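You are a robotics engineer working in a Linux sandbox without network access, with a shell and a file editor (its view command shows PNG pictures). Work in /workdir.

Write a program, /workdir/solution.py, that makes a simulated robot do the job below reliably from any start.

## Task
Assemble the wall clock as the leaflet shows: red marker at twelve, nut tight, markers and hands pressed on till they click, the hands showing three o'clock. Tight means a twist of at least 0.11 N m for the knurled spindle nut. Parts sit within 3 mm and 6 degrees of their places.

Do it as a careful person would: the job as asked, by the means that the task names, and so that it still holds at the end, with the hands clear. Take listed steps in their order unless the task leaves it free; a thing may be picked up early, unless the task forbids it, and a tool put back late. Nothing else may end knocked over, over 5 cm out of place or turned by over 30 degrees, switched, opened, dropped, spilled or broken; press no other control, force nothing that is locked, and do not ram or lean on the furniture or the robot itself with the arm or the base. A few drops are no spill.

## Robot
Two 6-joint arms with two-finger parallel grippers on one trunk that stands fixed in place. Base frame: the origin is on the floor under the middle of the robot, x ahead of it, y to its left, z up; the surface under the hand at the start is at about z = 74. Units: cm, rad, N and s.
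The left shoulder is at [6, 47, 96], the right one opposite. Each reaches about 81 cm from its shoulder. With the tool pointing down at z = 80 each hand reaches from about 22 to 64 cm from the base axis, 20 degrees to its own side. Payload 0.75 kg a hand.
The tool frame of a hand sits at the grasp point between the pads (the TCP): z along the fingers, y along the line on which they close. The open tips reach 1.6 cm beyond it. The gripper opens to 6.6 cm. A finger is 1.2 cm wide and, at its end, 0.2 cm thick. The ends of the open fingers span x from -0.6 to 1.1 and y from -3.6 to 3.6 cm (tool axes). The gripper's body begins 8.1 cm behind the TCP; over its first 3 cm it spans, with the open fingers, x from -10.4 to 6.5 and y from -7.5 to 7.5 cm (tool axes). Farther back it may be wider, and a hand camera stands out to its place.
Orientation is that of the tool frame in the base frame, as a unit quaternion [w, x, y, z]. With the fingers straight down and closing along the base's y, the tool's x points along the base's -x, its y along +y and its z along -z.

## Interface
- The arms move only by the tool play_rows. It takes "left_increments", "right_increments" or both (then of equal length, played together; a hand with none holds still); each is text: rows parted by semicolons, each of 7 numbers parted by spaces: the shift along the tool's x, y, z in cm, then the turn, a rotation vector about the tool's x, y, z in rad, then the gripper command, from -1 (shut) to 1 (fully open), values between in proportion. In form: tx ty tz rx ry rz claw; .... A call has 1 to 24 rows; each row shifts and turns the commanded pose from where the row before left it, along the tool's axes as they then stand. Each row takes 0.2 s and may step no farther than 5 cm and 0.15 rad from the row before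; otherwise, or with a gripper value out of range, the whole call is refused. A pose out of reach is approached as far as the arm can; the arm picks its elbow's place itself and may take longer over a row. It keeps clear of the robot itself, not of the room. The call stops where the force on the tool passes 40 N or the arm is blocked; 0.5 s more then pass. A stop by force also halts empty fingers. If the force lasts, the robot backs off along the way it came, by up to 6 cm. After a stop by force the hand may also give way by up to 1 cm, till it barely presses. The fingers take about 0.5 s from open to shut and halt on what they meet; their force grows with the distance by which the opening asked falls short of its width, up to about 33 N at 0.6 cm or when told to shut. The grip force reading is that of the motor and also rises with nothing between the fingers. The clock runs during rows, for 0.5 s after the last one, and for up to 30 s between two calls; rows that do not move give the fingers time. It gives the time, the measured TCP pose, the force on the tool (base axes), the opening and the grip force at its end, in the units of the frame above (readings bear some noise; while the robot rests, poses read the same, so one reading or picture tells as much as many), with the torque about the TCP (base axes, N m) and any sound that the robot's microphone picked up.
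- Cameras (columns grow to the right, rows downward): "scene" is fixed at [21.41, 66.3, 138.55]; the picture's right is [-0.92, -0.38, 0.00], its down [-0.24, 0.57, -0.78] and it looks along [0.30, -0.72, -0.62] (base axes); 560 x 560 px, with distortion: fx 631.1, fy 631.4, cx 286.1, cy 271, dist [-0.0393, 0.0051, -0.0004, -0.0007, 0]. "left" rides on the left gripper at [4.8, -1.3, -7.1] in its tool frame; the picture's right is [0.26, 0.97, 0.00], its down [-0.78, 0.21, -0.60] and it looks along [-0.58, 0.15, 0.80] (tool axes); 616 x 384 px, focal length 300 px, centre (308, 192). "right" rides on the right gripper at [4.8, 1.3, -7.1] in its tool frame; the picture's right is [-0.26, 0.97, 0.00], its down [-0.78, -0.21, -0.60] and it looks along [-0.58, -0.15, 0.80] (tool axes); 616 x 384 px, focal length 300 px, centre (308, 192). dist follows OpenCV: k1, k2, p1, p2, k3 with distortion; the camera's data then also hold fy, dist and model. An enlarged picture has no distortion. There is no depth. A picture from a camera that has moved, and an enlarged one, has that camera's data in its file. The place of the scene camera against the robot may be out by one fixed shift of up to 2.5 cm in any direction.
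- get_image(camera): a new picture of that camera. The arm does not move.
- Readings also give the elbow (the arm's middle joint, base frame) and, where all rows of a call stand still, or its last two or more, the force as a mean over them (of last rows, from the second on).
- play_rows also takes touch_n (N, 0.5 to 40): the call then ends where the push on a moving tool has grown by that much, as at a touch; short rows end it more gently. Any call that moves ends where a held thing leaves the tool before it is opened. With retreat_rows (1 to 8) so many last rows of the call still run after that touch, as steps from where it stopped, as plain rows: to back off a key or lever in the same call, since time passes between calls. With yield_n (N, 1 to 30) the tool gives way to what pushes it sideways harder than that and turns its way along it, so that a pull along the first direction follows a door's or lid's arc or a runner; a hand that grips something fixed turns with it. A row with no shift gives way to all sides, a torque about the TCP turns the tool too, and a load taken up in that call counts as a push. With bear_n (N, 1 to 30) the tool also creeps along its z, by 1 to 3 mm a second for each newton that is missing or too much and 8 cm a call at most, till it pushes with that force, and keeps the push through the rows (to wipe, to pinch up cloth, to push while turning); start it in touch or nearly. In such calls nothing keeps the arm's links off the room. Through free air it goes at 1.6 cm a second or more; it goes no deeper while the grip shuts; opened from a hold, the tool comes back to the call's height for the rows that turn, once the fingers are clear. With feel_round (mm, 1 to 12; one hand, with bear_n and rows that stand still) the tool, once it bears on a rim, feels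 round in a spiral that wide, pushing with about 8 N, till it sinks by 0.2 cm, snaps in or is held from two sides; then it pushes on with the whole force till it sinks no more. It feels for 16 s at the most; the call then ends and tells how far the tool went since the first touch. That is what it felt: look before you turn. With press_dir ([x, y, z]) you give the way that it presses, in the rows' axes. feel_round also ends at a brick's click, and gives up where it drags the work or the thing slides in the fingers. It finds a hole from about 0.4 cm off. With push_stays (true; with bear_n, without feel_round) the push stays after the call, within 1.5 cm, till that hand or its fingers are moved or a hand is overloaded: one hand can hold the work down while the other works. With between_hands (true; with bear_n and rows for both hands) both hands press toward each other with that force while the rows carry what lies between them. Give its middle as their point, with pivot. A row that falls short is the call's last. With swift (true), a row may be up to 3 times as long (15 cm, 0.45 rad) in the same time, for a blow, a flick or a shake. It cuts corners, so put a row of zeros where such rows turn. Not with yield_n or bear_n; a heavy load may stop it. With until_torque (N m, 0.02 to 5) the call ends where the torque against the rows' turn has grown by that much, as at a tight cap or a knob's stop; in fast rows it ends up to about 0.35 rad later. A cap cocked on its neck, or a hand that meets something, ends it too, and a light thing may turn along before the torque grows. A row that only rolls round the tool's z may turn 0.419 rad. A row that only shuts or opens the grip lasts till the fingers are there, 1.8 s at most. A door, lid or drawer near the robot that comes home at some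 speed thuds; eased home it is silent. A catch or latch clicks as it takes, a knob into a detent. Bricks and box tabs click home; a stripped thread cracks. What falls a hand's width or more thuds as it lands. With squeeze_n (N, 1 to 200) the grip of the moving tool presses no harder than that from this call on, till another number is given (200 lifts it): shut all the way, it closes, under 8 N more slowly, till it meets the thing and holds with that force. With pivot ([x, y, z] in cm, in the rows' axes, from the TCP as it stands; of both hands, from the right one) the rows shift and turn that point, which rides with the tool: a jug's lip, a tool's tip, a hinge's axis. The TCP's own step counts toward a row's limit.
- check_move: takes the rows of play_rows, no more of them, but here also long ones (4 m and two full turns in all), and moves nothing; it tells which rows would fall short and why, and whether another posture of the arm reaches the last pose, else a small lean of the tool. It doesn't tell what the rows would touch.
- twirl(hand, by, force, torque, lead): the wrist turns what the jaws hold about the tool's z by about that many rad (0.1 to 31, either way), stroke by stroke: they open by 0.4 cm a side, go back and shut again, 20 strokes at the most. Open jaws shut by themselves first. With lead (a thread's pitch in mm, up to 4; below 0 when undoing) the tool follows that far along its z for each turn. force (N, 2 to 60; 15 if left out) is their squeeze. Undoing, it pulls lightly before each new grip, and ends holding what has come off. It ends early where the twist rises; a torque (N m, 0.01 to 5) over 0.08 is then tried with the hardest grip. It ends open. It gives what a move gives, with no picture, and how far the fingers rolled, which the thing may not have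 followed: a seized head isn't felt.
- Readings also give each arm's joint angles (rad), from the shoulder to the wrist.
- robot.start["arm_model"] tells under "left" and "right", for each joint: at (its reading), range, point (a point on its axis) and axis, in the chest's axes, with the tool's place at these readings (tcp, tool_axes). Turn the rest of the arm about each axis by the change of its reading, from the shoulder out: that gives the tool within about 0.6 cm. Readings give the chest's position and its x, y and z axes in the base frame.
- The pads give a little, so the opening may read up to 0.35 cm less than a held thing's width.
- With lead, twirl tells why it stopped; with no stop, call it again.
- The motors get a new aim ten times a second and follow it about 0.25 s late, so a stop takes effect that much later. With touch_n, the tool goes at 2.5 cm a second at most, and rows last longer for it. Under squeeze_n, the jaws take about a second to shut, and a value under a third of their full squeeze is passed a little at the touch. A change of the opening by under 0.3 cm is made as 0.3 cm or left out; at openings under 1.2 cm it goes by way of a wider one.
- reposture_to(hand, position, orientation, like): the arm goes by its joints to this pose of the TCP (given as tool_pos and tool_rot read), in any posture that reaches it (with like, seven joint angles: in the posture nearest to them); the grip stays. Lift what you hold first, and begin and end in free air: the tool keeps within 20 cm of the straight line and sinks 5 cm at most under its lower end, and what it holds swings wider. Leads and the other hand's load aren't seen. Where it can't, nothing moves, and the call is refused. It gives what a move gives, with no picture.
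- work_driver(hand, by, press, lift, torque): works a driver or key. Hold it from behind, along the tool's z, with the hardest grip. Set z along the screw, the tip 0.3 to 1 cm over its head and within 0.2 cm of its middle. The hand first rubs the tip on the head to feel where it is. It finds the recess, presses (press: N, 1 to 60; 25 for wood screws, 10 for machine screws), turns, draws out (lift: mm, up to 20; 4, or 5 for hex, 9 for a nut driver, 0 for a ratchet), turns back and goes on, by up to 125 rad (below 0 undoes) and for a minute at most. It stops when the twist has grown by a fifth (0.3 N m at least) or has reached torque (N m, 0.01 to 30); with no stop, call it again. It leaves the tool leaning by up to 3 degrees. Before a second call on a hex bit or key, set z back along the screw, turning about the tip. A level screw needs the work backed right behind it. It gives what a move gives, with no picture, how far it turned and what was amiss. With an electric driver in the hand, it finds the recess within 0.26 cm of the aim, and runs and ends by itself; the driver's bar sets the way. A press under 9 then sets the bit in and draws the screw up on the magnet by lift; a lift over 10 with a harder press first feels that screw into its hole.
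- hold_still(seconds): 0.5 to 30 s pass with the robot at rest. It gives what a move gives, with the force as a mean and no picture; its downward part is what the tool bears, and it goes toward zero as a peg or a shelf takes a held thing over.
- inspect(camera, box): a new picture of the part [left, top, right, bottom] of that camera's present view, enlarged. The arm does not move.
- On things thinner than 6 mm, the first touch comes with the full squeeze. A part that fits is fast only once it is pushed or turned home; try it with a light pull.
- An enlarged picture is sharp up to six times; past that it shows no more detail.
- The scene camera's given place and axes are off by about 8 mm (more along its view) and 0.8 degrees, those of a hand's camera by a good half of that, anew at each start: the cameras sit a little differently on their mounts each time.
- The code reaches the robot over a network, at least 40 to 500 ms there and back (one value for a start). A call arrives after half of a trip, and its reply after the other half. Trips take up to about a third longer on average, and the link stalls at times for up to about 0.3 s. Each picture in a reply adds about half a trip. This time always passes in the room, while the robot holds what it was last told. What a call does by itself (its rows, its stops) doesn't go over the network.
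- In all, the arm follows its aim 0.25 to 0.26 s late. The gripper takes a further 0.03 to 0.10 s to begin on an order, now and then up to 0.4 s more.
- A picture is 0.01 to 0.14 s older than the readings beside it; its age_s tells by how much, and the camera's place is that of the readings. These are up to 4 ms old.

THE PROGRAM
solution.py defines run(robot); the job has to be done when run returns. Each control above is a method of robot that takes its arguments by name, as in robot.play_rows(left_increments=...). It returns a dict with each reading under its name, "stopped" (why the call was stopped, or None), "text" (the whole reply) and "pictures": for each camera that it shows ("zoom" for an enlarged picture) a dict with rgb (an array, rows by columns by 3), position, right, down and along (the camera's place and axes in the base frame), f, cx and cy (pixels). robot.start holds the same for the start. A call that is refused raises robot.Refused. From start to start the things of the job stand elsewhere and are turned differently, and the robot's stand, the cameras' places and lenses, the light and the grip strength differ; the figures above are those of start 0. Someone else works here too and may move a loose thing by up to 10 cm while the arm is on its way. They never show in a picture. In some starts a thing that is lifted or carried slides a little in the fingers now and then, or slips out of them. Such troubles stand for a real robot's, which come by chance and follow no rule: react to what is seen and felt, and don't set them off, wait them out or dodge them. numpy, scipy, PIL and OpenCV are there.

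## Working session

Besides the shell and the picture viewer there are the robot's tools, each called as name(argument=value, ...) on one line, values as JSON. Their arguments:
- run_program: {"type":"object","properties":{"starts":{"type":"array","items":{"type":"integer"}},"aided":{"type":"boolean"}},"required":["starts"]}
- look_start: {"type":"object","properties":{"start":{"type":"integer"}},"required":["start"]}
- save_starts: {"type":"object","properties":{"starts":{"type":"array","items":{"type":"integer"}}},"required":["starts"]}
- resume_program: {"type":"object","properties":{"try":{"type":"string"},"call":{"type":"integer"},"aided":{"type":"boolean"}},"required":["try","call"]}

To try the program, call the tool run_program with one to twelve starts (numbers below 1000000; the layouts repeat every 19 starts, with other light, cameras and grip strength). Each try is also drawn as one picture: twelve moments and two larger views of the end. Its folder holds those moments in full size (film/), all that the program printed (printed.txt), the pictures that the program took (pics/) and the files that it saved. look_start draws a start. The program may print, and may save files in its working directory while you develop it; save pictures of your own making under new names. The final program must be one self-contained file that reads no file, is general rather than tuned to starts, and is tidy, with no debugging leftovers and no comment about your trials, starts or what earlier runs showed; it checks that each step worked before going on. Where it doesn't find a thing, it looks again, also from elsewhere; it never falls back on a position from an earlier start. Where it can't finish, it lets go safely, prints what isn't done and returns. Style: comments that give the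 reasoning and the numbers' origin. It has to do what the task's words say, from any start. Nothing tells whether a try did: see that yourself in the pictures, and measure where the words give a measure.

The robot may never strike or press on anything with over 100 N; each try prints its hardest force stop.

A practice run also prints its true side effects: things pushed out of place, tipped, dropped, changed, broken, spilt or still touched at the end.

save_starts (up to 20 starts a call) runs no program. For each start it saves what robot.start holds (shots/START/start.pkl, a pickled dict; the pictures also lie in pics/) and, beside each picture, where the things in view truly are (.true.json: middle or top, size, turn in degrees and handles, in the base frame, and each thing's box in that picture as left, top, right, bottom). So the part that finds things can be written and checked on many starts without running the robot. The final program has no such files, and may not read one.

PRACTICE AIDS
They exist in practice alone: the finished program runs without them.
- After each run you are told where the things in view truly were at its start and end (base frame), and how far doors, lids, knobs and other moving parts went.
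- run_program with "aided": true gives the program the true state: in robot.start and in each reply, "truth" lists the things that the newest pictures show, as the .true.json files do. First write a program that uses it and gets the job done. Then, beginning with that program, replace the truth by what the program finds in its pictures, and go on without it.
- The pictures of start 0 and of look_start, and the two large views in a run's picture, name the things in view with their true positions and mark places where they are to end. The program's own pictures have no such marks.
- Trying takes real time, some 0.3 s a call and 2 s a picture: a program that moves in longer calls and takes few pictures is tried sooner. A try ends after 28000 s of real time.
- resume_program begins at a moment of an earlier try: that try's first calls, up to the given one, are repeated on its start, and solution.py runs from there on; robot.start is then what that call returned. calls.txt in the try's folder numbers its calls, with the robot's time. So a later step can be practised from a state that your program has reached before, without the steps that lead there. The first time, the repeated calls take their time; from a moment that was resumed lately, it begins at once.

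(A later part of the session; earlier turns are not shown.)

```bash
cd /workdir/dev/src; cat 10_geometry.py 20_shapes.py 30_view.py
```

```text
"""Assemble the wall clock as its leaflet shows.

The arms' readings are off by degrees, and the parts fit within millimetres.
So the program first calibrates both arms against the dial, and then finds the
parts by fitting their outlines to the hand cameras' pictures. Each part is
seen again before it is taken, measured in the fingers, steered into its place
and checked: by its click, by the twist it takes, or in a picture. After a
mishap the part is set down or searched for, and the step is tried again.
"""

import re
from collections import Counter
from contextlib import suppress
from itertools import islice

import cv2
import numpy as np
from scipy.optimize import least_squares
from scipy.spatial.transform import Rotation

UP = np.array([0.0, 0.0, 1.0])
rad, deg, norm = np.radians, np.degrees, np.linalg.norm


class Trouble(Exception):
    """A step did not work; the caller looks again and has another go."""


# --------------------------------------------------------------------------
# Poses: 4 x 4 matrices, in cm
# --------------------------------------------------------------------------

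def pose(p=(0, 0, 0), R=None):
    T = np.eye(4)
    T[:3, 3] = p
    if R is not None:
        T[:3, :3] = R
    return T


def turn(axis, angle):
    """A turn by `angle` degrees about axis 0, 1 or 2."""
    c, s = np.cos(rad(angle)), np.sin(rad(angle))
    i, j = (axis + 1) % 3, (axis + 2) % 3
    T = np.eye(4)
    T[i, i], T[i, j], T[j, i], T[j, j] = c, -s, s, c
    return T


def twist(x):
    """The pose with shift x[:3] and rotation vector x[3:]."""
    return pose(x[:3], Rotation.from_rotvec(x[3:]).as_matrix())


def untwist(T):
    return np.r_[T[:3, 3], Rotation.from_matrix(T[:3, :3]).as_rotvec()]


def inv(T):
    return pose(-T[:3, :3].T @ T[:3, 3], T[:3, :3].T)


def apply(T, points):
    return np.asarray(points, float) @ T[:3, :3].T + T[:3, 3]


def shifted(T, by):
    return pose(by) @ T


def raised(T, by):
    return shifted(T, UP * by)


def heading(v):
    return deg(np.arctan2(v[1], v[0]))


def wrap(angle, period=360):
    return (angle + period / 2) % period - period / 2


def angle_between(a, b):
    return deg(np.arccos(np.clip(a @ b / norm(a) / norm(b), -1, 1)))


def pointing(yaw, tilt=0.0, lean=0.0):
    """Fingers down, the camera on the side away from heading `yaw`.

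    With tilt > 0 the fingers point ahead along that heading, which brings the
    camera low; with tilt < 0 the block opposite the camera comes low. `lean`
    tips the closing line out of the level.
    """
    return turn(2, yaw) @ turn(0, lean) @ turn(1, 180 - tilt)


def box(x, y, z):
    return np.array([[a, b, c] for a in x for b in y for c in z], float)


def drum(*rings):
    """Points of a convex turned piece, from (radius, z) rings."""
    a = np.linspace(0, 2 * np.pi, 40, endpoint=False)
    return np.vstack([np.c_[r * np.cos(a), r * np.sin(a), z + 0 * a] for r, z in rings])
# --------------------------------------------------------------------------
# Shapes, as convex pieces; all measured in enlarged pictures
# --------------------------------------------------------------------------

DIAL_RADIUS, DIAL_HEIGHT, SOCKET_RING = 11.0, 2.6, 9.0
PEG = 1.0                     # the length of a marker's peg
PROUD = 0.3                   # markers and hands rest this high over their seats till they are pressed

# Hue (degrees from red) and saturation of the parts under white light.
HUES = {"red": (0, 0.75), "orange": (22, 0.68), "brass": (41, 0.53), "yellow": (49, 0.65),
        "green": (128, 0.43), "teal": (178, 0.5), "blue": (-135, 0.62), "wood": (34, 0.18)}
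EDGE = 0.15                   # a clear edge: this fall in likeness within two pixels
# Outline scores from which a shape counts as seen: anywhere, and where it is expected.
SURE, LIKELY = 0.68, 0.52


def block(*rings):
    """Points of a convex square piece, from (half width, z) rings."""
    return np.vstack([box([-half, half], [-half, half], [z]) for half, z in rings])


def blade(*stations):
    """Points of a clock hand's blade, from (x, half width) stations."""
    return np.vstack([box([x], [-half, half], [0.1, 0.25]) for x, half in stations])


# A marker's origin is under its head, that of the others under the middle of
# the hole; z is up when fitted, and the hands point along x.
SHAPES = {
    "round": [drum((0.75, 0), (0.8, 0.05), (0.8, 1.25), (0.65, 1.4)),
              drum((0.3, -1.0), (0.39, -0.9), (0.39, 0))],
    "square": [block((0.8, 0), (0.9, 0.1), (0.9, 1.33), (0.83, 1.4)),
               block((0.4, -1.0), (0.49, -0.9), (0.49, 0))],
    "rosette": [drum((2.2, 0), (2.2, 0.7), (2.1, 0.8))],
    "nut": [drum((1.1, 0), (1.18, 0.08), (1.18, 0.83), (1.06, 0.95))],
    "hour hand": [drum((0.7, 0), (0.7, 0.9)), blade((0, 0.46), (4.2, 0.3), (5.0, 0.01)),
                  blade((-1.9, 0.35), (0, 0.35))],
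    "minute hand": [drum((0.7, 0), (0.7, 1.1), (0.6, 1.2)), blade((0, 0.36), (6.8, 0.24), (7.6, 0.01)),
                    blade((-2.0, 0.27), (0, 0.27))],
}


def fingers(width, length=3.0):
    """The fingers' last cm in the grip frame (origin between the very tips)."""
    bulge = 0.19 if length <= 3 else 0.34
    return [np.vstack([box([-0.5, 0.5], side * (width / 2 + np.array([-0.01, 0.16])), [0]),
                       box([-0.5 - 0.353 * length, 0.5 + bulge * length],
                           side * (width / 2 + np.array([0.097 * length, 0.16 + 0.452 * length])),
                           [-length])]) for side in (-1, 1)]


def skin(corners_a, corners_b, step):
    """Points `step` apart over the faces of a piece that tapers from one outline to another."""
    def ring(corners):
        return np.vstack([np.linspace(a, b, int(norm(b - a) / step) + 1, endpoint=False)
                          for a, b in zip(corners, np.roll(corners, -1, 0))])
    rings = int(norm(corners_b - corners_a, axis=1).max() / step) + 2
    return np.vstack([ring(corners) for corners in np.linspace(corners_a, corners_b, rings)])


def bar(outline, half, step=1.2):
    """The skin of a bar along y, from its outline in x and z."""
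    return skin(*(np.array([[x, y, z] for x, z in outline]) for y in (-half, half)), step)


# The gripper's bulk, measured in the scene camera's pictures: the camera, the
# fingers' rail, the block that stands out opposite the camera, and the wrist.
BODY = np.vstack([bar([(3.4, -8.0), (5.2, -8.6), (6.2, -9.8), (4.6, -11)], 3.5),
                  bar([(2.7, -9), (-2.2, -9), (-2.2, -12), (2.7, -12)], 7.5, 2),
                  bar([(-2.2, -9.6), (-10.7, -11.1), (-12.3, -13.7), (-8, -15.8)], 2.3),
                  bar([(4, -17), (-4, -17), (-4, -26), (4, -26)], 4, 4)])
FINGER = np.vstack([skin(*fingers(0)[1].reshape(2, 4, 3)[:, [0, 1, 3, 2]], 0.3),
                    skin(*np.array([[[x, y, z] for x, y in ((x0, y0), (x0, y1), (x1, y1), (x1, y0))]
                                    for x0, x1, y0, y1, z in ((-1.6, 1.1, 0.3, 1.5, -3),
                                                              (-3.1, 2.7, 0.6, 2.9, -6.7))]), 0.7)])


def finger_skin(width):
    one = FINGER + [0, width / 2, 0]
    return np.vstack([one, one * [1, -1, 1]])
# --------------------------------------------------------------------------
# Pictures, and fitting the outline of a known shape to them
# --------------------------------------------------------------------------

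class View:
    """A picture, the pose of its camera, and the pixels that the hand hides."""

    def __init__(self, picture, camera, white=1.0):
        self.rgb, self.white = picture["rgb"], white
        self.f = picture["f"]
        # The given centre counts from the picture's edge, arrays from the
        # middle of the first pixel.
        self.centre = np.array([picture["cx"], picture["cy"]]) - 0.5
        self.camera = camera
        self.hidden = np.zeros(self.rgb.shape[:2], np.uint8)
        self.screens = []         # slabs behind which an outline can't be seen
        self.maps = {}

    def project(self, points):
        c = (np.asarray(points) - self.camera[:3, 3]) @ self.camera[:3, :3]
        return c[..., :2] / np.maximum(c[..., 2:], 0.3) * self.f + self.centre

    def on_plane(self, uv, plane):
        """Where pixels' rays meet z = 0 of the frame `plane`, in that frame."""
        T = inv(plane) @ self.camera
        uv = (np.atleast_2d(uv) - self.centre) / self.f
        rays = np.c_[uv, np.ones(len(uv))] @ T[:3, :3].T
        return T[:3, 3] - rays * T[2, 3] / np.minimum(rays[:, 2:], -1e-3)

    def cover(self, pieces, T, margin):
        """The mask of convex pieces at pose T, grown by `margin` pixels."""
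        mask = np.zeros_like(self.hidden)
        for piece in pieces:
            hull = cv2.convexHull(np.round(self.project(apply(T, piece))).astype(np.int32))
            cv2.fillConvexPoly(mask, hull, 1)
            if margin >= 1:
                cv2.polylines(mask, [hull], True, 1, int(2 * margin))
        return mask

    def shows(self, uv):
        u, v = np.round(np.atleast_2d(uv)).astype(int).T
        h, w = self.hidden.shape
        inside = (u > 1) & (v > 1) & (u < w - 2) & (v < h - 2)
        return inside & (self.hidden[v.clip(0, h - 1), u.clip(0, w - 1)] == 0)

    def flat(self, plane, half, scale, image=None):
        """The picture laid onto a square of `plane`, and where that is valid.

        Columns follow the plane's x and rows its -y, `scale` pixels to the cm.
        """
        n = int(2 * half * scale)
        x, y = np.meshgrid(np.arange(n) / scale - half, half - np.arange(n) / scale)
        uv = self.project(apply(plane, np.dstack([x, y, 0 * x]))).astype(np.float32)
        image = self.rgb if image is None else image
        return (cv2.remap(image, uv, None, cv2.INTER_LINEAR),
                cv2.remap(1 - self.hidden, uv, None, cv2.INTER_NEAREST))

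    def smooth(self):
        """The picture with the light's tint and the worst of the grain taken out."""
        if "smooth" not in self.maps:
            self.maps["smooth"] = cv2.GaussianBlur(np.float32(self.rgb / self.white), (0, 0), 0.8)
        return self.maps["smooth"]

    def likeness(self, colour):
        """Per pixel, about 1 on a thing of this colour and 0 on the board."""
        if colour not in self.maps:
            rgb = self.smooth()
            grey = rgb.mean(2)
            if colour == "black":
                # By ratio, so that an edge counts the same in shadow.
                like = -np.log((grey + 8) / np.median(grey[self.hidden == 0] + 8))
            else:
                hue, saturation = HUES[colour]
                tint = rgb @ (np.array([2, -1, -1]) / 6 ** 0.5 + 1j * np.array([0, 1, -1]) / 2 ** 0.5)
                tint *= np.exp(-1j * rad(hue)) / (grey + 20) / saturation
                like = np.maximum(tint.real - 1.5 * np.abs(tint.imag), 0)
            self.maps[colour] = like.astype(np.float32)
        return self.maps[colour]


def outline(view, pieces, T, step=3.0):
    """Visible points of a shape's outline (its own frame), pixels and normals."""
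    hulls = []
    for piece in pieces:
        uv = view.project(apply(T, piece))
        ring = cv2.convexHull(uv.astype(np.float32), returnPoints=False)[:, 0]
        side = np.roll(uv[ring], -1, 0) - uv[ring]
        length = norm(side, axis=1) + 1e-9
        hulls.append((piece[ring], uv[ring], length, side[:, ::-1] * [1, -1] / length[:, None]))
    found = []
    for k, (corners, _, length, normals) in enumerate(hulls):
        ends = np.cumsum(length)
        at = np.arange(step / 2, min(ends[-1], 4000), step)
        i = np.searchsorted(ends, at)
        share = 1 - (ends[i] - at) / length[i]
        points = corners[i] + share[:, None] * (np.roll(corners, -1, 0)[i] - corners[i])
        uv, n = view.project(apply(T, points)), normals[i]
        keep = view.shows(uv)
        if view.screens:
            sight = np.linspace(apply(T, points), view.camera[:3, 3], 60)[1:5].reshape(-1, 3)
            keep &= signed_distance(*gaps(sight, view.screens)).min(0).reshape(4, -1).min(0) > 0
        for j, (_, other, _, out) in enumerate(hulls):
            if j != k:
                keep &= ((uv + 2 * n) @ out.T - (other * out).sum(1)).max(1) > 0
        found.append(np.c_[points, uv, n][keep])
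    found = np.vstack(found)
    return found[:, :3], found[:, 3:5], found[:, 5:]


def falls(image, uv, normals, reach):
    """How far the image falls within two pixels, at each pixel within `reach` along the normals."""
    steps = np.arange(-reach - 1, reach + 2)
    at = (uv[:, None] + steps[:, None] * normals[:, None]).astype(np.float32)
    values = cv2.remap(image, at, None, cv2.INTER_LINEAR, borderMode=cv2.BORDER_REPLICATE)
    return values[:, :-2] - values[:, 2:]


def find_edges(view, colour, uv, normals, reach):
    """How far along the normals the colour ends, and how clearly (0 to 1)."""
    profile = falls(view.likeness(colour), uv, normals, reach)
    k = (profile * (1 - 0.5 * (np.arange(-reach, reach + 1) / reach) ** 2)).argmax(1)
    each = np.arange(len(k))
    # Likeness is not linear in the light, which shifts its edges by a pixel;
    # the steepest change in the picture itself is the true place.
    steep = norm(falls(view.smooth(), uv + (k - reach)[:, None] * normals, normals, 3), axis=2)
    j = steep[:, 1:-1].argmax(1) + 1
    a, b, c = (steep[each, j + d] for d in (-1, 0, 1))
    between = np.clip((a - c) / np.minimum(2 * (a - 2 * b + c), -1e-6), -1, 1)
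    return k - reach + j - 3 + between, np.clip(profile[each, k] / EDGE, 0, 1)


def outline_score(sights, colour, T):
    """The share of the outline (0 to 1) that lies on an edge of that colour."""
    hits = []
    for view, pieces in sights:
        _, uv, normals = outline(view, pieces, T)
        if len(uv):
            hits += list(np.clip(falls(view.likeness(colour), uv, normals, 2).max(1) / EDGE, 0, 1))
    # A short stretch of outline fits many things.
    return np.sum(hits) / max(len(hits), 60)


def align(view, pieces, colour, T):
    """Slide a shape, level and by up to 1 cm, to where its outline best parts the colour from its ground.

    Gives that contrast and pose; good to a millimetre, so a start for fit_outline().
    """
    _, uv, normals = outline(view, pieces, T, 10)
    if not len(uv):
        return 0, T
    moves = box(*[np.linspace(-1, 1, 21)] * 2, [0])
    at = uv + (view.project(T[:3, 3] + moves) - view.project(T[:3, 3]))[:, None]
    band = 0.12 * view.f / norm((T - view.camera)[:3, 3]) * normals
    like = np.where(view.hidden, np.nan, view.likeness(colour))
    inner, outer = (cv2.remap(like, np.float32(at + side * band), None, cv2.INTER_NEAREST, borderValue=np.nan)
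                    for side in (-1, 1))
    contrast = np.nansum(np.clip((inner - outer) / (2 * EDGE), -1, 1), axis=1) / max(len(uv), 20)
    return contrast.max(), shifted(T, moves[contrast.argmax()])


def fit_outline(sights, colour, T, slack, reaches=(10, 7, 4, 3, 2), prior=None):
    """Move a shape from pose T till its outline lies on the pictures' edges.

    `sights` are pairs of a view and the convex pieces that it shows. `slack`
    tells how far it is expected to be from `prior` (T if not given): three
    shifts in cm and three turns in degrees, about the axes of the frame that
    T is given in. Gauss-Newton, with wrong edges weighted down.
    """
    slack = np.r_[slack[:3], rad(slack[3:])] + 1e-5
    prior = T if prior is None else prior
    for reach in reaches:
        off = np.r_[T[:3, 3] - prior[:3, 3], untwist(T @ inv(prior))[3:]]
        rows, wanted, weights = [], [], []
        for view, pieces in sights:
            points, uv, normals = outline(view, pieces, T)
            if not len(uv):
                continue
            offsets, clear = find_edges(view, colour, uv, normals, reach)
            wanted.append(offsets)
            # Neighbouring points share their errors: 40 count as independent.
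            weights.append(clear ** 2 * min(1, 40 / len(uv)))
            arms = points @ T[:3, :3].T
            moves = [e + 0 * arms for e in np.eye(3)] + [np.cross(e, arms) for e in np.eye(3)]
            rows.append(np.stack([((view.project(arms + T[:3, 3] + 1e-3 * m) - uv) * normals).sum(1)
                                  for m in moves], 1) * 1e3)
        if not rows:
            break
        J, e, w = np.vstack(rows), np.concatenate(wanted), np.concatenate(weights)
        x = np.zeros(6)
        for spread in (reach, reach / 2, reach / 4, reach / 4):
            trust = w / (1 + ((e - J @ x) / spread) ** 2) ** 2
            x = np.linalg.solve((J.T * trust) @ J + np.diag(slack ** -2),
                                (J.T * trust) @ e - off / slack ** 2)
        T = pose(T[:3, 3] + x[:3], twist(x)[:3, :3] @ T[:3, :3])
    return T
```

```bash
cd /workdir/dev/src; cat 40_arm.py 45_room.py
```

```text
# --------------------------------------------------------------------------
# The arms
# --------------------------------------------------------------------------

# Link lengths and the upper arm's kink, from robot.start["arm_model"].
UPPER, KINK, FORE, HAND = np.hypot(30, 6), np.arctan2(6, 30), 30.0, 20.0

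# The joints' ranges less a margin, narrowed so that the elbow never gets
# straight (0.2) nor the wrist flat (0): there the arm no longer follows. Nor
# does the upper arm lean back far enough to put the elbow into the wall.
JOINT_LOW = np.array([-2.0, -0.3, 0.5, -2.3, 0.33, -2.9])
JOINT_HIGH = np.array([2.0, 1.15, 2.95, 2.3, 2.08, 2.9])

ROW_SHIFT, ROW_TURN = 4.0, 0.14       # a row may step 5 cm and 0.15 rad
FULL_WIDTH = 6.6
TOUCH = 9.0                           # N; on the way down friction alone reads up to 7
SHOULDER = np.eye(6)[1]               # this way the shoulder lowers the arm
STICKING = 0.05                       # rad; it rises only once its command is this far ahead
# N m per rad that a joint lags its command, measured with the fingertips on the table.
STIFFNESS = np.array([300, 220, 450, 150, 280, 100])


def forward(shoulder, q):
    q = deg(q)
    T = pose(shoulder) @ turn(2, q[0]) @ turn(1, q[1] + deg(KINK)) @ pose(UP * UPPER)
    T = T @ turn(1, q[2] - deg(KINK)) @ pose(UP * FORE)
    return T @ turn(2, q[3]) @ turn(1, q[4]) @ turn(2, q[5]) @ pose(UP * HAND)


def inverse(shoulder, T):
    """Joint angles for one pose or many, elbow up; out of reach it comes out straight."""
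    x, y, z = (T[..., :3, 3] - HAND * T[..., :3, 2] - shoulder).T
    swing, out = np.arctan2(y, x), np.hypot(x, y)
    far = np.hypot(out, z)
    upper = np.arctan2(out, z) - np.arccos(np.minimum(1, (UPPER ** 2 + far ** 2 - FORE ** 2) / (2 * UPPER * far)))
    fore = np.arctan2(out - UPPER * np.sin(upper), z - UPPER * np.cos(upper))
    # M is the tool's orientation in the forearm's axes.
    M = Rotation.from_euler("ZY", np.array([swing, fore]).T).inv().as_matrix() @ T[..., :3, :3]
    return np.array([swing, upper - KINK, fore - upper + KINK, np.arctan2(M[..., 1, 2], M[..., 0, 2]),
                     np.arccos(M[..., 2, 2].clip(-1, 1)), np.arctan2(M[..., 2, 1], -M[..., 2, 0])]).T


class Arm:
    """One arm, told where its fingertips are truly to go.

    The readings are off by some degrees. They are put right by `errors`: six
    joint offsets, a shift of the shoulder and the camera's seat on the wrist,
    which calibrate() finds. `eye` is the camera's pose in the grip frame: the
    tool's axes, with the origin between the ends of the fingers.
    """

    def __init__(self, robot, side):
        self.robot, self.side = robot, side
        self.sign = 1 if side == "left" else -1
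        self.shoulder = np.add(robot.start["chest position"], robot.start["arm_model"][side]["point"][1])
        self.errors = np.zeros(15)
        self.claw, self.parked = 1.0, False
        self.clicked, self.catches = False, 0
        self.take(robot.start)
        self.aim, self.anchored = self.tool, False
        self.sag = 0.0            # how far the shoulder hangs below its command on the way down
        self.mount = inv(self.tool) @ self.camera_of(robot.start["pictures"][side])
        # The brightest third of the first picture is mostly the white table.
        rgb = robot.start["pictures"][side]["rgb"].astype(float)
        light = rgb[rgb.mean(2) > np.percentile(rgb.mean(2), 70)]
        self.white = np.median(light / light.mean(1, keepdims=True), axis=0)
        self.eye = shifted(self.mount, [-0.2, 0, -1.55])

    def take(self, reply):
        self.reply = reply
        w, x, y, z = reply[self.side + "_tool_rot"]
        self.tool = pose(reply[self.side + "_tool_pos"], Rotation.from_quat([x, y, z, w]).as_matrix())
        self.width = reply[self.side + "_gripper_width"]
        self.force = np.array(reply[self.side + "_force"])
        self.twist = -np.dot(reply[self.side + "_wrist_torque"], self.tool[:3, 2])
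        self.listen(reply)

    def listen(self, reply):
        """A catch snaps as it takes a part, and pops if it lets go again."""
        for sound in re.findall("snap|click|pop", " ".join(re.findall("heard: .*", reply["text"]))):
            self.clicked = sound != "pop"
            self.catches += 1 if self.clicked else -1

    @staticmethod
    def camera_of(picture):
        axes = np.c_[picture["right"], picture["down"], picture["along"]]
        return pose(picture["position"], Rotation.from_matrix(axes).as_matrix())

    def posture(self):
        return inverse(self.shoulder, self.tool)

    def command(self):
        return inverse(self.shoulder, self.aim)

    def lag(self):
        return self.command() - self.posture()

    def astray(self):
        """Whether it is farther from its command than friction explains, in free air.

        The robot silently cuts short a command that comes too near itself.
        """
        return np.abs(self.lag() + 0.03 * SHOULDER).max() > 0.045

    def camera(self, q=None, errors=None):
        """Where the camera truly is, now or at the joint readings q."""
        q = self.posture() if q is None else q
        e = self.errors if errors is None else errors
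        return forward(self.shoulder + e[6:9], q + e[:6]) @ twist(e[9:]) @ self.mount

    def grip(self, q=None):
        return self.camera(q) @ inv(self.eye)

    def roll_axis(self):
        """Where the last joint's axis passes between the pads, in the grip frame."""
        tool = self.eye @ inv(twist(self.errors[9:]) @ self.mount)
        return tool[:3, 3] - tool[:3, 2] * (tool[2, 3] + 0.3)

    def joints(self, grip):
        """The joint readings that bring the grip frame to this pose."""
        e = self.errors
        tool = grip @ self.eye @ inv(twist(e[9:]) @ self.mount)
        return inverse(self.shoulder + e[6:9], tool) - e[:6]

    def spare(self, grips):
        """How many rad the joints have left at these poses; below 0 out of reach."""
        q = self.joints(grips)
        return np.minimum(q - JOINT_LOW, JOINT_HIGH - q).min(-1)

    def strain(self, grips, hover, least):
        """How awkward it is to work at these poses, coming from `hover` cm above.

        Near a straight elbow or a flat wrist a small step takes a large turn
        of the joints, and the hand jumps by millimetres. Near a joint's end
        nothing is left for a grasp that comes out a little differently.
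        """
        cost = 0.2 * (1 - grips[..., 2, 2] ** 2)
        for poses in (grips, raised(grips, hover)):
            _, _, elbow, _, wrist, roll = self.joints(poses).T
            spare = self.spare(poses)
            cost = cost + np.where(spare > least, 2 * np.maximum(1.0 - elbow, 0) + 2 * np.maximum(0.65 - wrist, 0)
                                   + 0.02 * np.abs(roll) + 8 * np.maximum(0.06 - spare, 0), np.inf)
        return cost

    def play(self, aims, **options):
        """Command these tool poses, a row each; False if that was stopped."""
        rows = []
        for aim in aims:
            step = untwist(inv(self.aim) @ aim)
            most = 0.41 if norm(step[:5]) < 1e-6 else 0.148       # a pure roll may be longer
            for left in range(int(max(norm(step[:3]) / 4.9, norm(step[3:]) / most)) + 1, 0, -1):
                step = untwist(inv(self.aim) @ aim) / left
                rows.append(" ".join(f"{v:.5f}" for v in [*step, self.claw]))
                self.aim = self.aim @ twist(step)
        for first in range(0, len(rows), 24):
            text = ";".join(rows[first:first + 24])
            self.take(self.robot.play_rows(**{self.side + "_increments": text}, **options))
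            if self.reply["stopped"]:
                break
        # The hardest push leaves a joint 0.1 rad behind.
        if self.reply["stopped"] or np.abs(self.lag()).max() > 0.15:
            self.aim, self.anchored = self.tool, False
            return False
        return True

    def follow(self, aims):
        if not self.play(aims):
            raise Trouble(f"the {self.side} arm was held back ({self.reply['stopped'] or 'by its own limits'})")

    def anchor(self):
        """Rows add to a command that can't be read; in free air, set it outright."""
        if self.astray():
            self.aim, self.anchored = self.tool, False
        if not self.anchored:
            x, y, z, w = Rotation.from_matrix(self.aim[:3, :3]).as_quat()
            with suppress(self.robot.Refused):
                self.take(self.robot.reposture_to(hand=self.side, position=self.aim[:3, 3].tolist(),
                                                  orientation=[w, x, y, z],
                                                  like=self.reply[self.side + "_joint angles"]))
                self.anchored = True

    def swing(self, stops):
        """Go by the joints through these postures, so the wrist never turns over."""
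        path = []
        for a, b in zip(stops, stops[1:]):
            for n in range(2, 100):
                aims = [forward(self.shoulder, q) for q in np.linspace(a, b, n)]
                steps = np.array([untwist(inv(p) @ q) for p, q in zip(aims, aims[1:])])
                if norm(steps[:, :3], axis=1).max() < ROW_SHIFT and norm(steps[:, 3:], axis=1).max() < ROW_TURN:
                    break
            path += aims[1:]
        self.follow(path + path[-1:])

    def slide(self, grip):
        """Go to a pose close by, and arrive with the shoulder on its way down.

        The command moves by what is still missing, so that whatever the soft
        joints lag behind it is made good.
        """
        start, wanted = self.command(), self.joints(grip)
        goal = start + wanted - self.posture()
        goal[1] = wanted[1] - self.sag
        if wanted[1] < self.posture()[1] - 0.004:
            self.swing([start, start - STICKING * SHOULDER, goal - 1.2 * STICKING * SHOULDER, goal])
        else:
            self.swing([start, (start + goal) / 2, goal])

    def lift(self, by):
        """Go straight up. The shoulder gets its lead first, or the other joints would drag the hand sideways."""
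        lead = -STICKING * norm((self.tool[:3, 3] - self.shoulder)[:2]) / 55
        return self.play([forward(self.shoulder, inverse(self.shoulder, raised(self.tool, h)) + lead * SHOULDER)
                          for h in np.linspace(0, by, int(by / 0.7) + 2)])

    def steer(self, grip, point, height):
        """One step down toward `height` above a pose, and to right over it.

        What counts is where `point` (grip frame) gets to. Its last millimetres
        sideways are made by the wrist alone, whose joints stick the least; and
        the hand never goes up, as the shoulder would not follow.
        """
        miss = apply(grip, point) - apply(self.grip(), point)
        sink = min(miss[2] + height, 0)
        miss[2] = 0
        if norm(miss) > 0.4:
            return self.slide(raised(grip, self.height_over(grip, point) + sink / 2))
        wrist, along = self.aim[:3, 3] - HAND * self.aim[:3, 2], self.aim[:3, 2]
        miss[2] = -miss @ along / min(along[2], -0.6)
        spin = Rotation.from_rotvec(np.cross(along, miss) / (HAND + 1.5 + point[2])).as_matrix()
        n = int(-sink / 0.5) + 1
        self.follow([pose(wrist + k / n * sink * UP, spin) @ shifted(self.aim, -wrist) for k in range(1, n + 1)])

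    def lower(self, grip, point, height=0.0, within=0.17):
        """Come down to `height` over a pose, and `within` cm beside it; False if it met something first.

        The shoulder moves in jumps of up to 0.45 cm, so the last step is made
        no shorter than that, and the last 0.15 cm are not insisted on.
        """
        for _ in range(12):
            left = self.height_over(grip, point) - height
            if self.force[2] > TOUCH or left < 0.15 and self.off_line(grip, point) < within:
                break
            stay = left if left < 0.15 else 0 if left < 0.9 else max(0.55, 0.45 * left)
            self.steer(grip, point, height + stay)
        return self.height_over(grip, point) - height < 0.25

    def roll(self, angle, step, **options):
        """Let the fingers go where `claw` says, then turn the last joint alone; False if stopped."""
        n = int(abs(angle) / step) + 1
        return self.play([self.aim @ turn(2, deg(angle) * k / n) for k in range(n + 1)], **options)

    def push(self, force):
        """One step toward pushing straight down with `force` N.

        A command that simply lies lower would shove sideways nearly as hard,
        so each joint is given the lead that its share of the force calls for.
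        """
        q, tip = self.posture(), [0, 0, 1.5]
        levers = np.array([apply(forward(self.shoulder, q + d), tip) - apply(forward(self.shoulder, q), tip)
                           for d in np.eye(6) * 1e-4]) / 1e-2
        lead = 0.8 * levers @ (self.force - force * UP) / STIFFNESS
        return self.play([forward(self.shoulder, self.command() + lead)] * 2)

    def height_over(self, grip, point):
        return (apply(self.grip(), point) - apply(grip, point))[2]

    def off_line(self, grip, point):
        return norm((apply(self.grip(), point) - apply(grip, point))[:2])

    def set_claw(self, width):
        self.claw = float(np.clip(2 * width / FULL_WIDTH - 1, -1, 1))

    def open_to(self, width, **options):
        self.set_claw(width)
        self.play([self.aim], **options)

    def look(self, points=None):
        """A picture; with `points`, enlarged round them if that is worth it."""
        part = None
        if points is not None:
            picture = self.robot.start["pictures"][self.side]
            size = np.array(picture["rgb"].shape[1::-1])
            uv = View(picture, self.camera()).project(points)
            # Past six times an enlargement shows no more.
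            half = size / 2 * np.clip(np.max(np.ptp(uv, axis=0) / size), 1 / 6, 1)
            middle = np.clip((uv.min(0) + uv.max(0)) / 2, half, size - half)
            if half[0] < 0.45 * size[0]:
                part = [int(round(v)) for v in (*(middle - half), *(middle + half))]
        reply = self.robot.inspect(camera=self.side, box=part) if part else self.robot.get_image(camera=self.side)
        picture = reply["pictures"]["zoom" if part else self.side]
        self.listen(reply)
        # The arm creeps, so the picture's own pose is the better reading.
        self.tool = self.camera_of(picture) @ inv(self.mount)
        view = View(picture, self.camera(), self.white)
        view.posture = self.posture()
        view.hidden = view.cover(fingers(self.width, 6.7), self.grip(), view.f / 150)
        return view

    def facing(self, point, distance, yaw, tilt, above=0.0):
        """The grip pose from which the camera sees `point` that far off.

        The point comes `above` degrees over the picture's middle, where the
        fingers hide less.
        """
        T = pointing(yaw, tilt)
        ray = apply(self.eye, distance * np.array([0, -np.sin(rad(above)), np.cos(rad(above))]))
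        return pose(point - T[:3, :3] @ ray, T[:3, :3])

    def find_fingers(self):
        """Measure `eye` from the fingers' outline at three openings; False if that isn't clear."""
        sights = []
        for width in (1.6, 4.0, FULL_WIDTH):
            self.open_to(width)
            self.play([self.aim] * 2)
            view = self.look(apply(self.grip(), box([-2, 2], [-4.5, 4.5], [0])))
            view.camera, view.hidden = self.eye, 0 * view.hidden
            sights.append((view, fingers(self.width)))
        # The camera sits up to 0.8 cm off its drawing, so begin all round.
        fits = [fit_outline(sights, "black", pose([x, y, 0]), [1, 1, 1, 1, 1, 1], (30, 16, 8), np.eye(4))
                for x in (-0.6, 0, 0.6) for y in (-0.6, 0, 0.6)]
        T = max(fits, key=lambda T: outline_score(sights, "black", T))
        T = fit_outline(sights, "black", T, [1, 1, 1, 1, 1, 1], prior=np.eye(4))
        if outline_score(sights, "black", T) < SURE:
            return False
        self.eye = inv(T) @ self.eye
        return True
# --------------------------------------------------------------------------
# What is in the way
# --------------------------------------------------------------------------

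def slab(T, half_x, half_y, radius=0.0):
    """An obstacle: all that lies under a rounded rectangle in the plane z = 0 of T."""
    return np.r_[inv(T)[:3].ravel(), half_x, half_y, radius]


def bounds(points):
    """The level slab that holds these points: round or square, whichever is smaller."""
    flat, top = np.float32(points[:, :2]), points[:, 2].max()
    middle, radius = cv2.minEnclosingCircle(flat)
    (x, y), (length, width), yaw = cv2.minAreaRect(flat)
    if np.pi * radius ** 2 < length * width:
        return slab(pose([*middle, top]), 0, 0, radius)
    return slab(pose([x, y, top]) @ turn(2, yaw), length / 2, width / 2)


def gaps(points, slabs):
    """For each slab and point, how far the point is beside it and over it."""
    slabs = np.array(slabs)
    frames = slabs[:, :12].reshape(-1, 3, 4)
    x, y, over = (frames[:, :, :3] @ np.atleast_2d(points).T + frames[:, :, 3:]).swapaxes(0, 1)
    u, v = np.abs(x) - slabs[:, 12:13], np.abs(y) - slabs[:, 13:14]
    return signed_distance(u, v) - slabs[:, 14:], over


def signed_distance(u, v):
    """How far a point lies outside the corner u, v < 0; below 0 inside it."""
    return np.sqrt(np.maximum(u, 0) ** 2 + np.maximum(v, 0) ** 2) + np.minimum(np.maximum(u, v), 0)


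def clearance(points, slabs):
    """The least distance from the points to the slabs; below 0 inside one."""
    return signed_distance(*gaps(points, slabs)).min()


def ground(point, slabs, margin=0.0):
    """The height of the highest slab, grown by `margin`, at a point's x and y."""
    beside, over = gaps(point, slabs)
    return point[2] - over[beside < margin].min()
```

```bash
cd /workdir/dev/src; cat 50_dial.py 55_parts.py
```

```text
# --------------------------------------------------------------------------
# The dial
# --------------------------------------------------------------------------

SQUARE_HOURS = {"blue": 9, "green": 6, "yellow": 3, "red": 12}      # as the leaflet shows

# Where the parts on the spindle sit when fitted, in the dial's frame.
SEATS = {"rosette": np.eye(4), "nut": pose(UP * 0.8),
         "hour hand": pose(UP * 1.9) @ turn(2, -90), "minute hand": pose(UP * 2.9)}
SPINDLE = 3.7
NUT_TRAVEL = 0.7              # the nut meets its thread this far over its seat


def socket(hour):
    """A socket's mouth in the dial's frame: z up from the face, x toward twelve."""
    return turn(2, -30 * hour) @ pose([SOCKET_RING, 0, 0])


def fit_points(view, points, uv, T):
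    """The pose near T at which these points fall on these pixels, and their misses."""
    def misses(x):
        return (view.project(apply(T @ twist(x), points)) - uv).ravel()
    fit = least_squares(misses, np.zeros(6), loss="soft_l1", f_scale=0.5, x_scale=[1, 1, 1, 0.1, 0.1, 0.1])
    return T @ twist(fit.x), norm(fit.fun.reshape(-1, 2), axis=1)


def dark_spots(view):
    """Middles of the compact dark spots that lie on a bright ground."""
    bright = view.rgb.max(2).astype(np.float32)
    white = np.percentile(bright, 97)
    size = int(view.f * 0.15) | 1
    ground = cv2.morphologyEx(cv2.GaussianBlur(bright, (0, 0), 1), cv2.MORPH_CLOSE, np.ones((size, size)))
    dark = ((bright < 0.6 * ground) & (ground > 0.7 * white)).astype(np.uint8)
    spots = []
    for contour in cv2.findContours(dark, cv2.RETR_LIST, cv2.CHAIN_APPROX_NONE)[0]:
        hull = cv2.convexHull(contour)
        m = cv2.moments(hull)
        if m["m00"] > 25 and cv2.contourArea(contour) > 0.85 * m["m00"] and view.shows(hull[:, 0]).all():
            spots.append([m["m10"] / m["m00"], m["m01"] / m["m00"]])
    return np.array(spots).reshape(-1, 2)


def find_sockets(view, level):
    """The dial's pose, but for whole hours, from its ring of empty sockets."""
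    uv = dark_spots(view)
    if len(uv) < 8:
        return None, 0
    spots = view.on_plane(uv, pose(UP * level))
    ring = np.array([socket(hour)[:3, 3] for hour in range(12)])
    best = (0, None, None)
    # Try each pair of spots as neighbours (4.7 cm apart) or as next but one (9 cm).
    for a in spots:
        for b in spots:
            for hour in (1, 2):
                side = ring[hour] - ring[0]
                if abs(norm(b - a) / norm(side) - 1) < 0.2:
                    R = turn(2, heading(b - a) - heading(side))
                    scale = norm(b - a) / norm(side)
                    T = pose(a - apply(R, scale * ring[0])) @ R
                    gaps = norm(apply(T, scale * ring)[:, None] - spots, axis=2)
                    score = np.maximum(1.5 - gaps.min(1), 0).sum()
                    if score > best[0]:
                        best = (score, raised(T, level), gaps)
    _, T, gaps = best
    if T is None or (gaps.min(1) < 1.5).sum() < 7:
        return None, 0
    hours, nearest = np.flatnonzero(gaps.min(1) < 1.5), gaps.argmin(1)
    for _ in range(3):
        T, misses = fit_points(view, ring[hours], uv[nearest[hours]], T)
        gaps = norm(view.project(apply(T, ring))[:, None] - uv, axis=2)
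        hours, nearest = np.flatnonzero(gaps.min(1) < view.f / 200), gaps.argmin(1)
        if len(hours) < 7:
            return None, 0
    return T, len(hours)


class Dial:
    """The dial, known again by its terrazzo pattern once markers fill its sockets."""

    HALF, SCALE = 12, 20          # the map spans 24 cm at 0.5 mm a pixel

    def __init__(self, view, T):
        # Numerals stand 6.4 cm out, at the quarters only. All are of one
        # height, so the two figures of "12" spread the widest.
        flat, valid = view.flat(T, self.HALF, self.SCALE)
        bright = flat.max(2)
        y, x = np.nonzero((bright < 0.68 * np.median(bright[100:-100, 100:-100])) & (valid > 0))
        spots = self.from_map(np.c_[x, y])
        ink = [spots[norm(spots - socket(hour)[:3, 3] * 6.4 / SOCKET_RING, axis=1) < 1.4]
               for hour in range(12)]
        quarters = max((range(k, 12, 3) for k in range(3)), key=lambda hours: min(len(ink[h]) for h in hours))
        if min(len(ink[hour]) for hour in quarters) < 60:
            raise Trouble("the numerals are not all in view")
        *_, (second, _), (widest, twelve) = sorted((ink[hour].var(0).sum(), hour) for hour in quarters)
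        if widest < 1.25 * second:
            raise Trouble("no numeral is clearly the twelve")
        self.pose = T @ turn(2, -30 * twelve)
        self.points, self.looks = self.features(view, self.pose, DIAL_RADIUS - 0.5)

    def from_map(self, uv, half=HALF):
        uv = np.reshape(uv, (-1, 2)) / self.SCALE
        return np.c_[uv[:, 0] - half, half - uv[:, 1], np.zeros(len(uv))]

    def features(self, view, T, radius):
        half = int(radius) + 2
        flat, valid = view.flat(T, half, self.SCALE)
        # The chips are pale; each one's darkest colour channel shows it best.
        keys, looks = cv2.SIFT_create(contrastThreshold=0.02, enable_precise_upscale=True).detectAndCompute(
            flat.min(2), cv2.erode(valid, np.ones((7, 7))))
        if not keys:
            return np.zeros((0, 3)), None
        points = self.from_map([key.pt for key in keys], half)
        inside = norm(points, axis=1) < radius
        return points[inside], looks[inside]

    def locate(self, view, least=20):
        """The dial's pose by at `least` so many chips in this view, or None."""
        T = self.pose
        # First search wide, as it may have been moved; then lay the picture
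        # on the pose found, where the pattern has its true shape.
        for radius, miss in ((DIAL_RADIUS + 6, 0.6), (DIAL_RADIUS, 0.15)):
            points, looks = self.features(view, T, radius)
            if len(points) < least:
                return None
            pairs = np.array([(a.trainIdx, a.queryIdx) for a, b in
                              cv2.BFMatcher().knnMatch(looks, self.looks, k=2)
                              if a.distance < 0.8 * b.distance]).reshape(-1, 2)
            if len(pairs) < least:
                return None
            known, seen = self.points[pairs[:, 0]], points[pairs[:, 1]]
            _, agree = cv2.findHomography(known[:, :2], seen[:, :2], cv2.RANSAC, miss)
            agree = agree[:, 0] > 0
            if agree.sum() < least:
                return None
            uv = view.project(apply(T, seen[agree]))
            (x, y), spin = self.rigid(known[agree], seen[agree])
            T, misses = fit_points(view, known[agree], uv, T @ pose([x, y, 0]) @ turn(2, spin))
        return T if np.median(misses) < view.f / 200 else None

    @staticmethod
    def rigid(a, b):
        a, b = a[:, 0] + 1j * a[:, 1], b[:, 0] + 1j * b[:, 1]
        spin = np.angle(np.vdot(a - a.mean(), b - b.mean()))
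        shift = b.mean() - a.mean() * np.exp(1j * spin)
        return (shift.real, shift.imag), deg(spin)
# --------------------------------------------------------------------------
# The parts: how they can lie, how they are told apart, how they are held
# --------------------------------------------------------------------------

MARKERS, HANDS = ("round", "square"), ("hour hand", "minute hand")
# Slack in a fit. One picture tells height and tilt poorly, so these are left
# free only for a part that fits no way of resting: it leans on something.
RESTING, LEANING = [0.5, 0.5, 0.03, 0.5, 0.5, 20], [0.5, 0.5, 0.6, 25, 25, 20]


class Part:
    """A part, and where it is (None while that is not known)."""

    def __init__(self, kind, colour):
        self.kind, self.colour = kind, colour
        self.name = f"{colour} {kind}" + " marker" * (kind in MARKERS)
        self.pieces = SHAPES[kind]
        self.width, self.height = np.ptp(self.pieces[0], axis=0)[1:]
        self.pose = None
        self.place = None         # in the dial's frame, once it has been put there
        self.clicked, self.done, self.tries = False, False, 0

    def middle(self, T=None):
        """The middle of the head, disc or hub."""
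        return apply(self.pose if T is None else T, UP * self.height / 2)

    def points(self, T=None):
        return apply(self.pose if T is None else T, np.vstack(self.pieces))

    def slabs(self):
        return [bounds(apply(self.pose, piece)) for piece in self.pieces]

    def lying(self, floor, yaw):
        """Its pose when it lies by itself with its middle over the point `floor`."""
        if self.kind not in MARKERS:
            return pose(floor) @ turn(2, yaw)
        return (pose(floor + UP * self.width / 2) @ turn(2, yaw) @ turn(1, 90)
                @ pose(-UP * self.height / 2))

    def standing(self, floor, yaw):
        """A marker's pose on the flat end of its peg; it takes a tilt of 11 degrees to topple."""
        return pose(floor + UP * PEG) @ turn(2, yaw)

    def spins(self):
        """The turns about its axis that leave it looking the same."""
        step = 360 if self.kind in HANDS else 90 if self.kind == "square" else 15
        return np.array([turn(2, angle) for angle in range(0, 360, step)])

    def holds(self, cramped=False):
        """The ways to hold it: grip pose in its frame, and what each is worth less."""
        beyond = pose(UP * 0.3)           # the tips pass the gripped spot by this much
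        if self.kind in MARKERS and cramped:
            # Against a wall: off its middle, askew, or with one finger passing it closely.
            grips = ([pose(UP * z) @ pointing(0, side * tilt) for z in (0.25, 1.2)
                      for tilt in (55, 70, 85, 100, 125) for side in (-1, 1)]
                     + [pose([x, 0, 0.2]) @ turn(0, side) @ turn(1, tilt)
                        for side in (-90, 90) for x in (-0.4, 0.4) for tilt in (-25, 0, 25)])
            return [(grip @ turn(2, skew) @ pose([0, y, 0.3]), 0.9 + 2 * abs(y) + 0.03 * abs(skew))
                    for grip in grips for y, skew in ((0, 0), (-0.22, 0), (0.22, 0), (0, -18), (0, 18))]
        if self.kind in MARKERS:
            # A lying marker is stood up by taking it aslant and setting it
            # down aslant, the two slants making 90 degrees. The wider angles
            # only shift it, as does a hold between head and peg's end.
            sides = (20, 30, 40, 46, 50, 54, 70, 90, 110, 130, -40, -70, -90, -110, -140)
            return ([(pose(UP * 0.92) @ pointing(0, tilt) @ beyond, 0.0) for tilt in sides]
                    + [(pose(UP * 0.2) @ turn(0, side) @ turn(1, tilt) @ beyond, 0.6)
                       for side in (-90, 90) for tilt in (-25, 0, 25)])
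        holds = []
        for yaw in range(0, 360, 15) if self.kind in HANDS else [0]:
            # The tips stay over a hand's blade, unless they pass on both sides of it.
            high = self.kind in HANDS and abs(wrap(yaw, 180)) > 15
            for tilt in (-20, 0, 10, 20, 30, 38, 46):
                z = (0.5 if high else 0.2) + 0.3 * np.cos(rad(tilt)) + 0.5 * abs(np.sin(rad(tilt)))
                holds.append((pose(UP * z) @ pointing(yaw, tilt) @ beyond, 0.6 * high))
        return holds

    def grip_width(self, hold):
        """How wide it is between the fingers."""
        return np.ptp(np.vstack(self.pieces)[:, 2]) if abs(hold[2, 1]) > 0.7 else self.width

    def fit(self, view, T, slack, reaches=(20, 10, 6, 4, 3, 2)):
        """The outline score and its pose, as this view shows it near T."""
        sights = [(view, self.pieces)]
        T = fit_outline(sights, self.colour, T, slack, reaches)
        if self.kind == "round" and abs(T[2, 2]) < 0.7:
            # Its roll can't be seen; keep y level, as the fingers will close along it.
            T = T @ turn(2, heading(T[2, :2]) + 180)
        return outline_score(sights, self.colour, T), T

    def resting(self, view, uv, levels, supports):
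        """All the poses in which it could rest under pixel `uv`."""
        step = 6 if self.kind in HANDS else 15 if self.kind in MARKERS else 360
        for name, level in levels.items():
            floor = view.on_plane(uv, pose(UP * (level + self.height / 2)))[0] + UP * level
            low, high = (ground(floor, supports, margin) for margin in (-1, 1))
            if self.kind not in MARKERS and name == "post" or min(abs(level - low), abs(level - high)) < 0.2:
                yield from (self.lying(floor, yaw) for yaw in range(0, 360, step))
                if self.kind in MARKERS:
                    # It may stand in a rack's hole, loose in a socket, or on its peg or its head.
                    ends = ([np.eye(4)] if name == "rack" else
                            [pose(UP * PEG), pose(UP * self.height) @ turn(0, 180)]
                            + [pose(UP * PROUD)] * (name == "dial"))
                    for end in ends:
                        floor = view.on_plane(uv, pose(UP * (level + self.middle(end)[2])))[0] + UP * level
                        yield from (pose(floor) @ turn(2, yaw) @ end
                                    for yaw in (range(0, 90, step) if self.kind == "square" else [0]))

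    def recognise(self, view, poses, supports, slack=RESTING):
        """The score and pose of the best fit that starts from one of these poses."""
        def merit(fit):
            # It can't be sunk into anything. In doubt take it to be the
            # higher, on its post: the hand then stays clear of it.
            score, T = fit
            return score + 0.3 * min(clearance(apply(T, self.pieces[0]), supports) + 0.2, 0) + 0.04 * T[2, 3]

        rough = sorted((align(view, self.pieces, self.colour, T) for T in poses), key=merit, reverse=True)
        return max((self.fit(view, T, slack) for _, T in rough[:6]), default=(0, None), key=merit)


def disc(size):
    return cv2.getStructuringElement(cv2.MORPH_ELLIPSE, (int(size) | 1, int(size) | 1))


def spots(view, colour, width, level):
    """Points at `level` where there is a patch of this colour, about `width` across."""
    plane, half, scale = pose([*view.camera[:2, 3], level]), 32, 8
    like, valid = view.flat(plane, half, scale, view.likeness(colour))
    # Drop what is under 1.1 cm across (holes, blades, chips) or over 6 cm.
    like = cv2.morphologyEx(cv2.GaussianBlur(like, (0, 0), 1.5), cv2.MORPH_OPEN, disc(1.1 * scale))
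    like -= cv2.morphologyEx(like, cv2.MORPH_OPEN, disc(6 * scale))
    like = cv2.filter2D(like, -1, disc(width * scale) / disc(width * scale).sum())
    # The parts stand out by 0.45 or more, mostly by 0.7.
    peaks = (like == cv2.dilate(like, disc(2.4 * scale))) & (like > 0.4)
    v, u = np.nonzero(peaks & (cv2.erode(valid, disc(3 * scale)) > 0))
    return apply(plane, np.c_[u / scale - half, half - v / scale, 0 * u])
```

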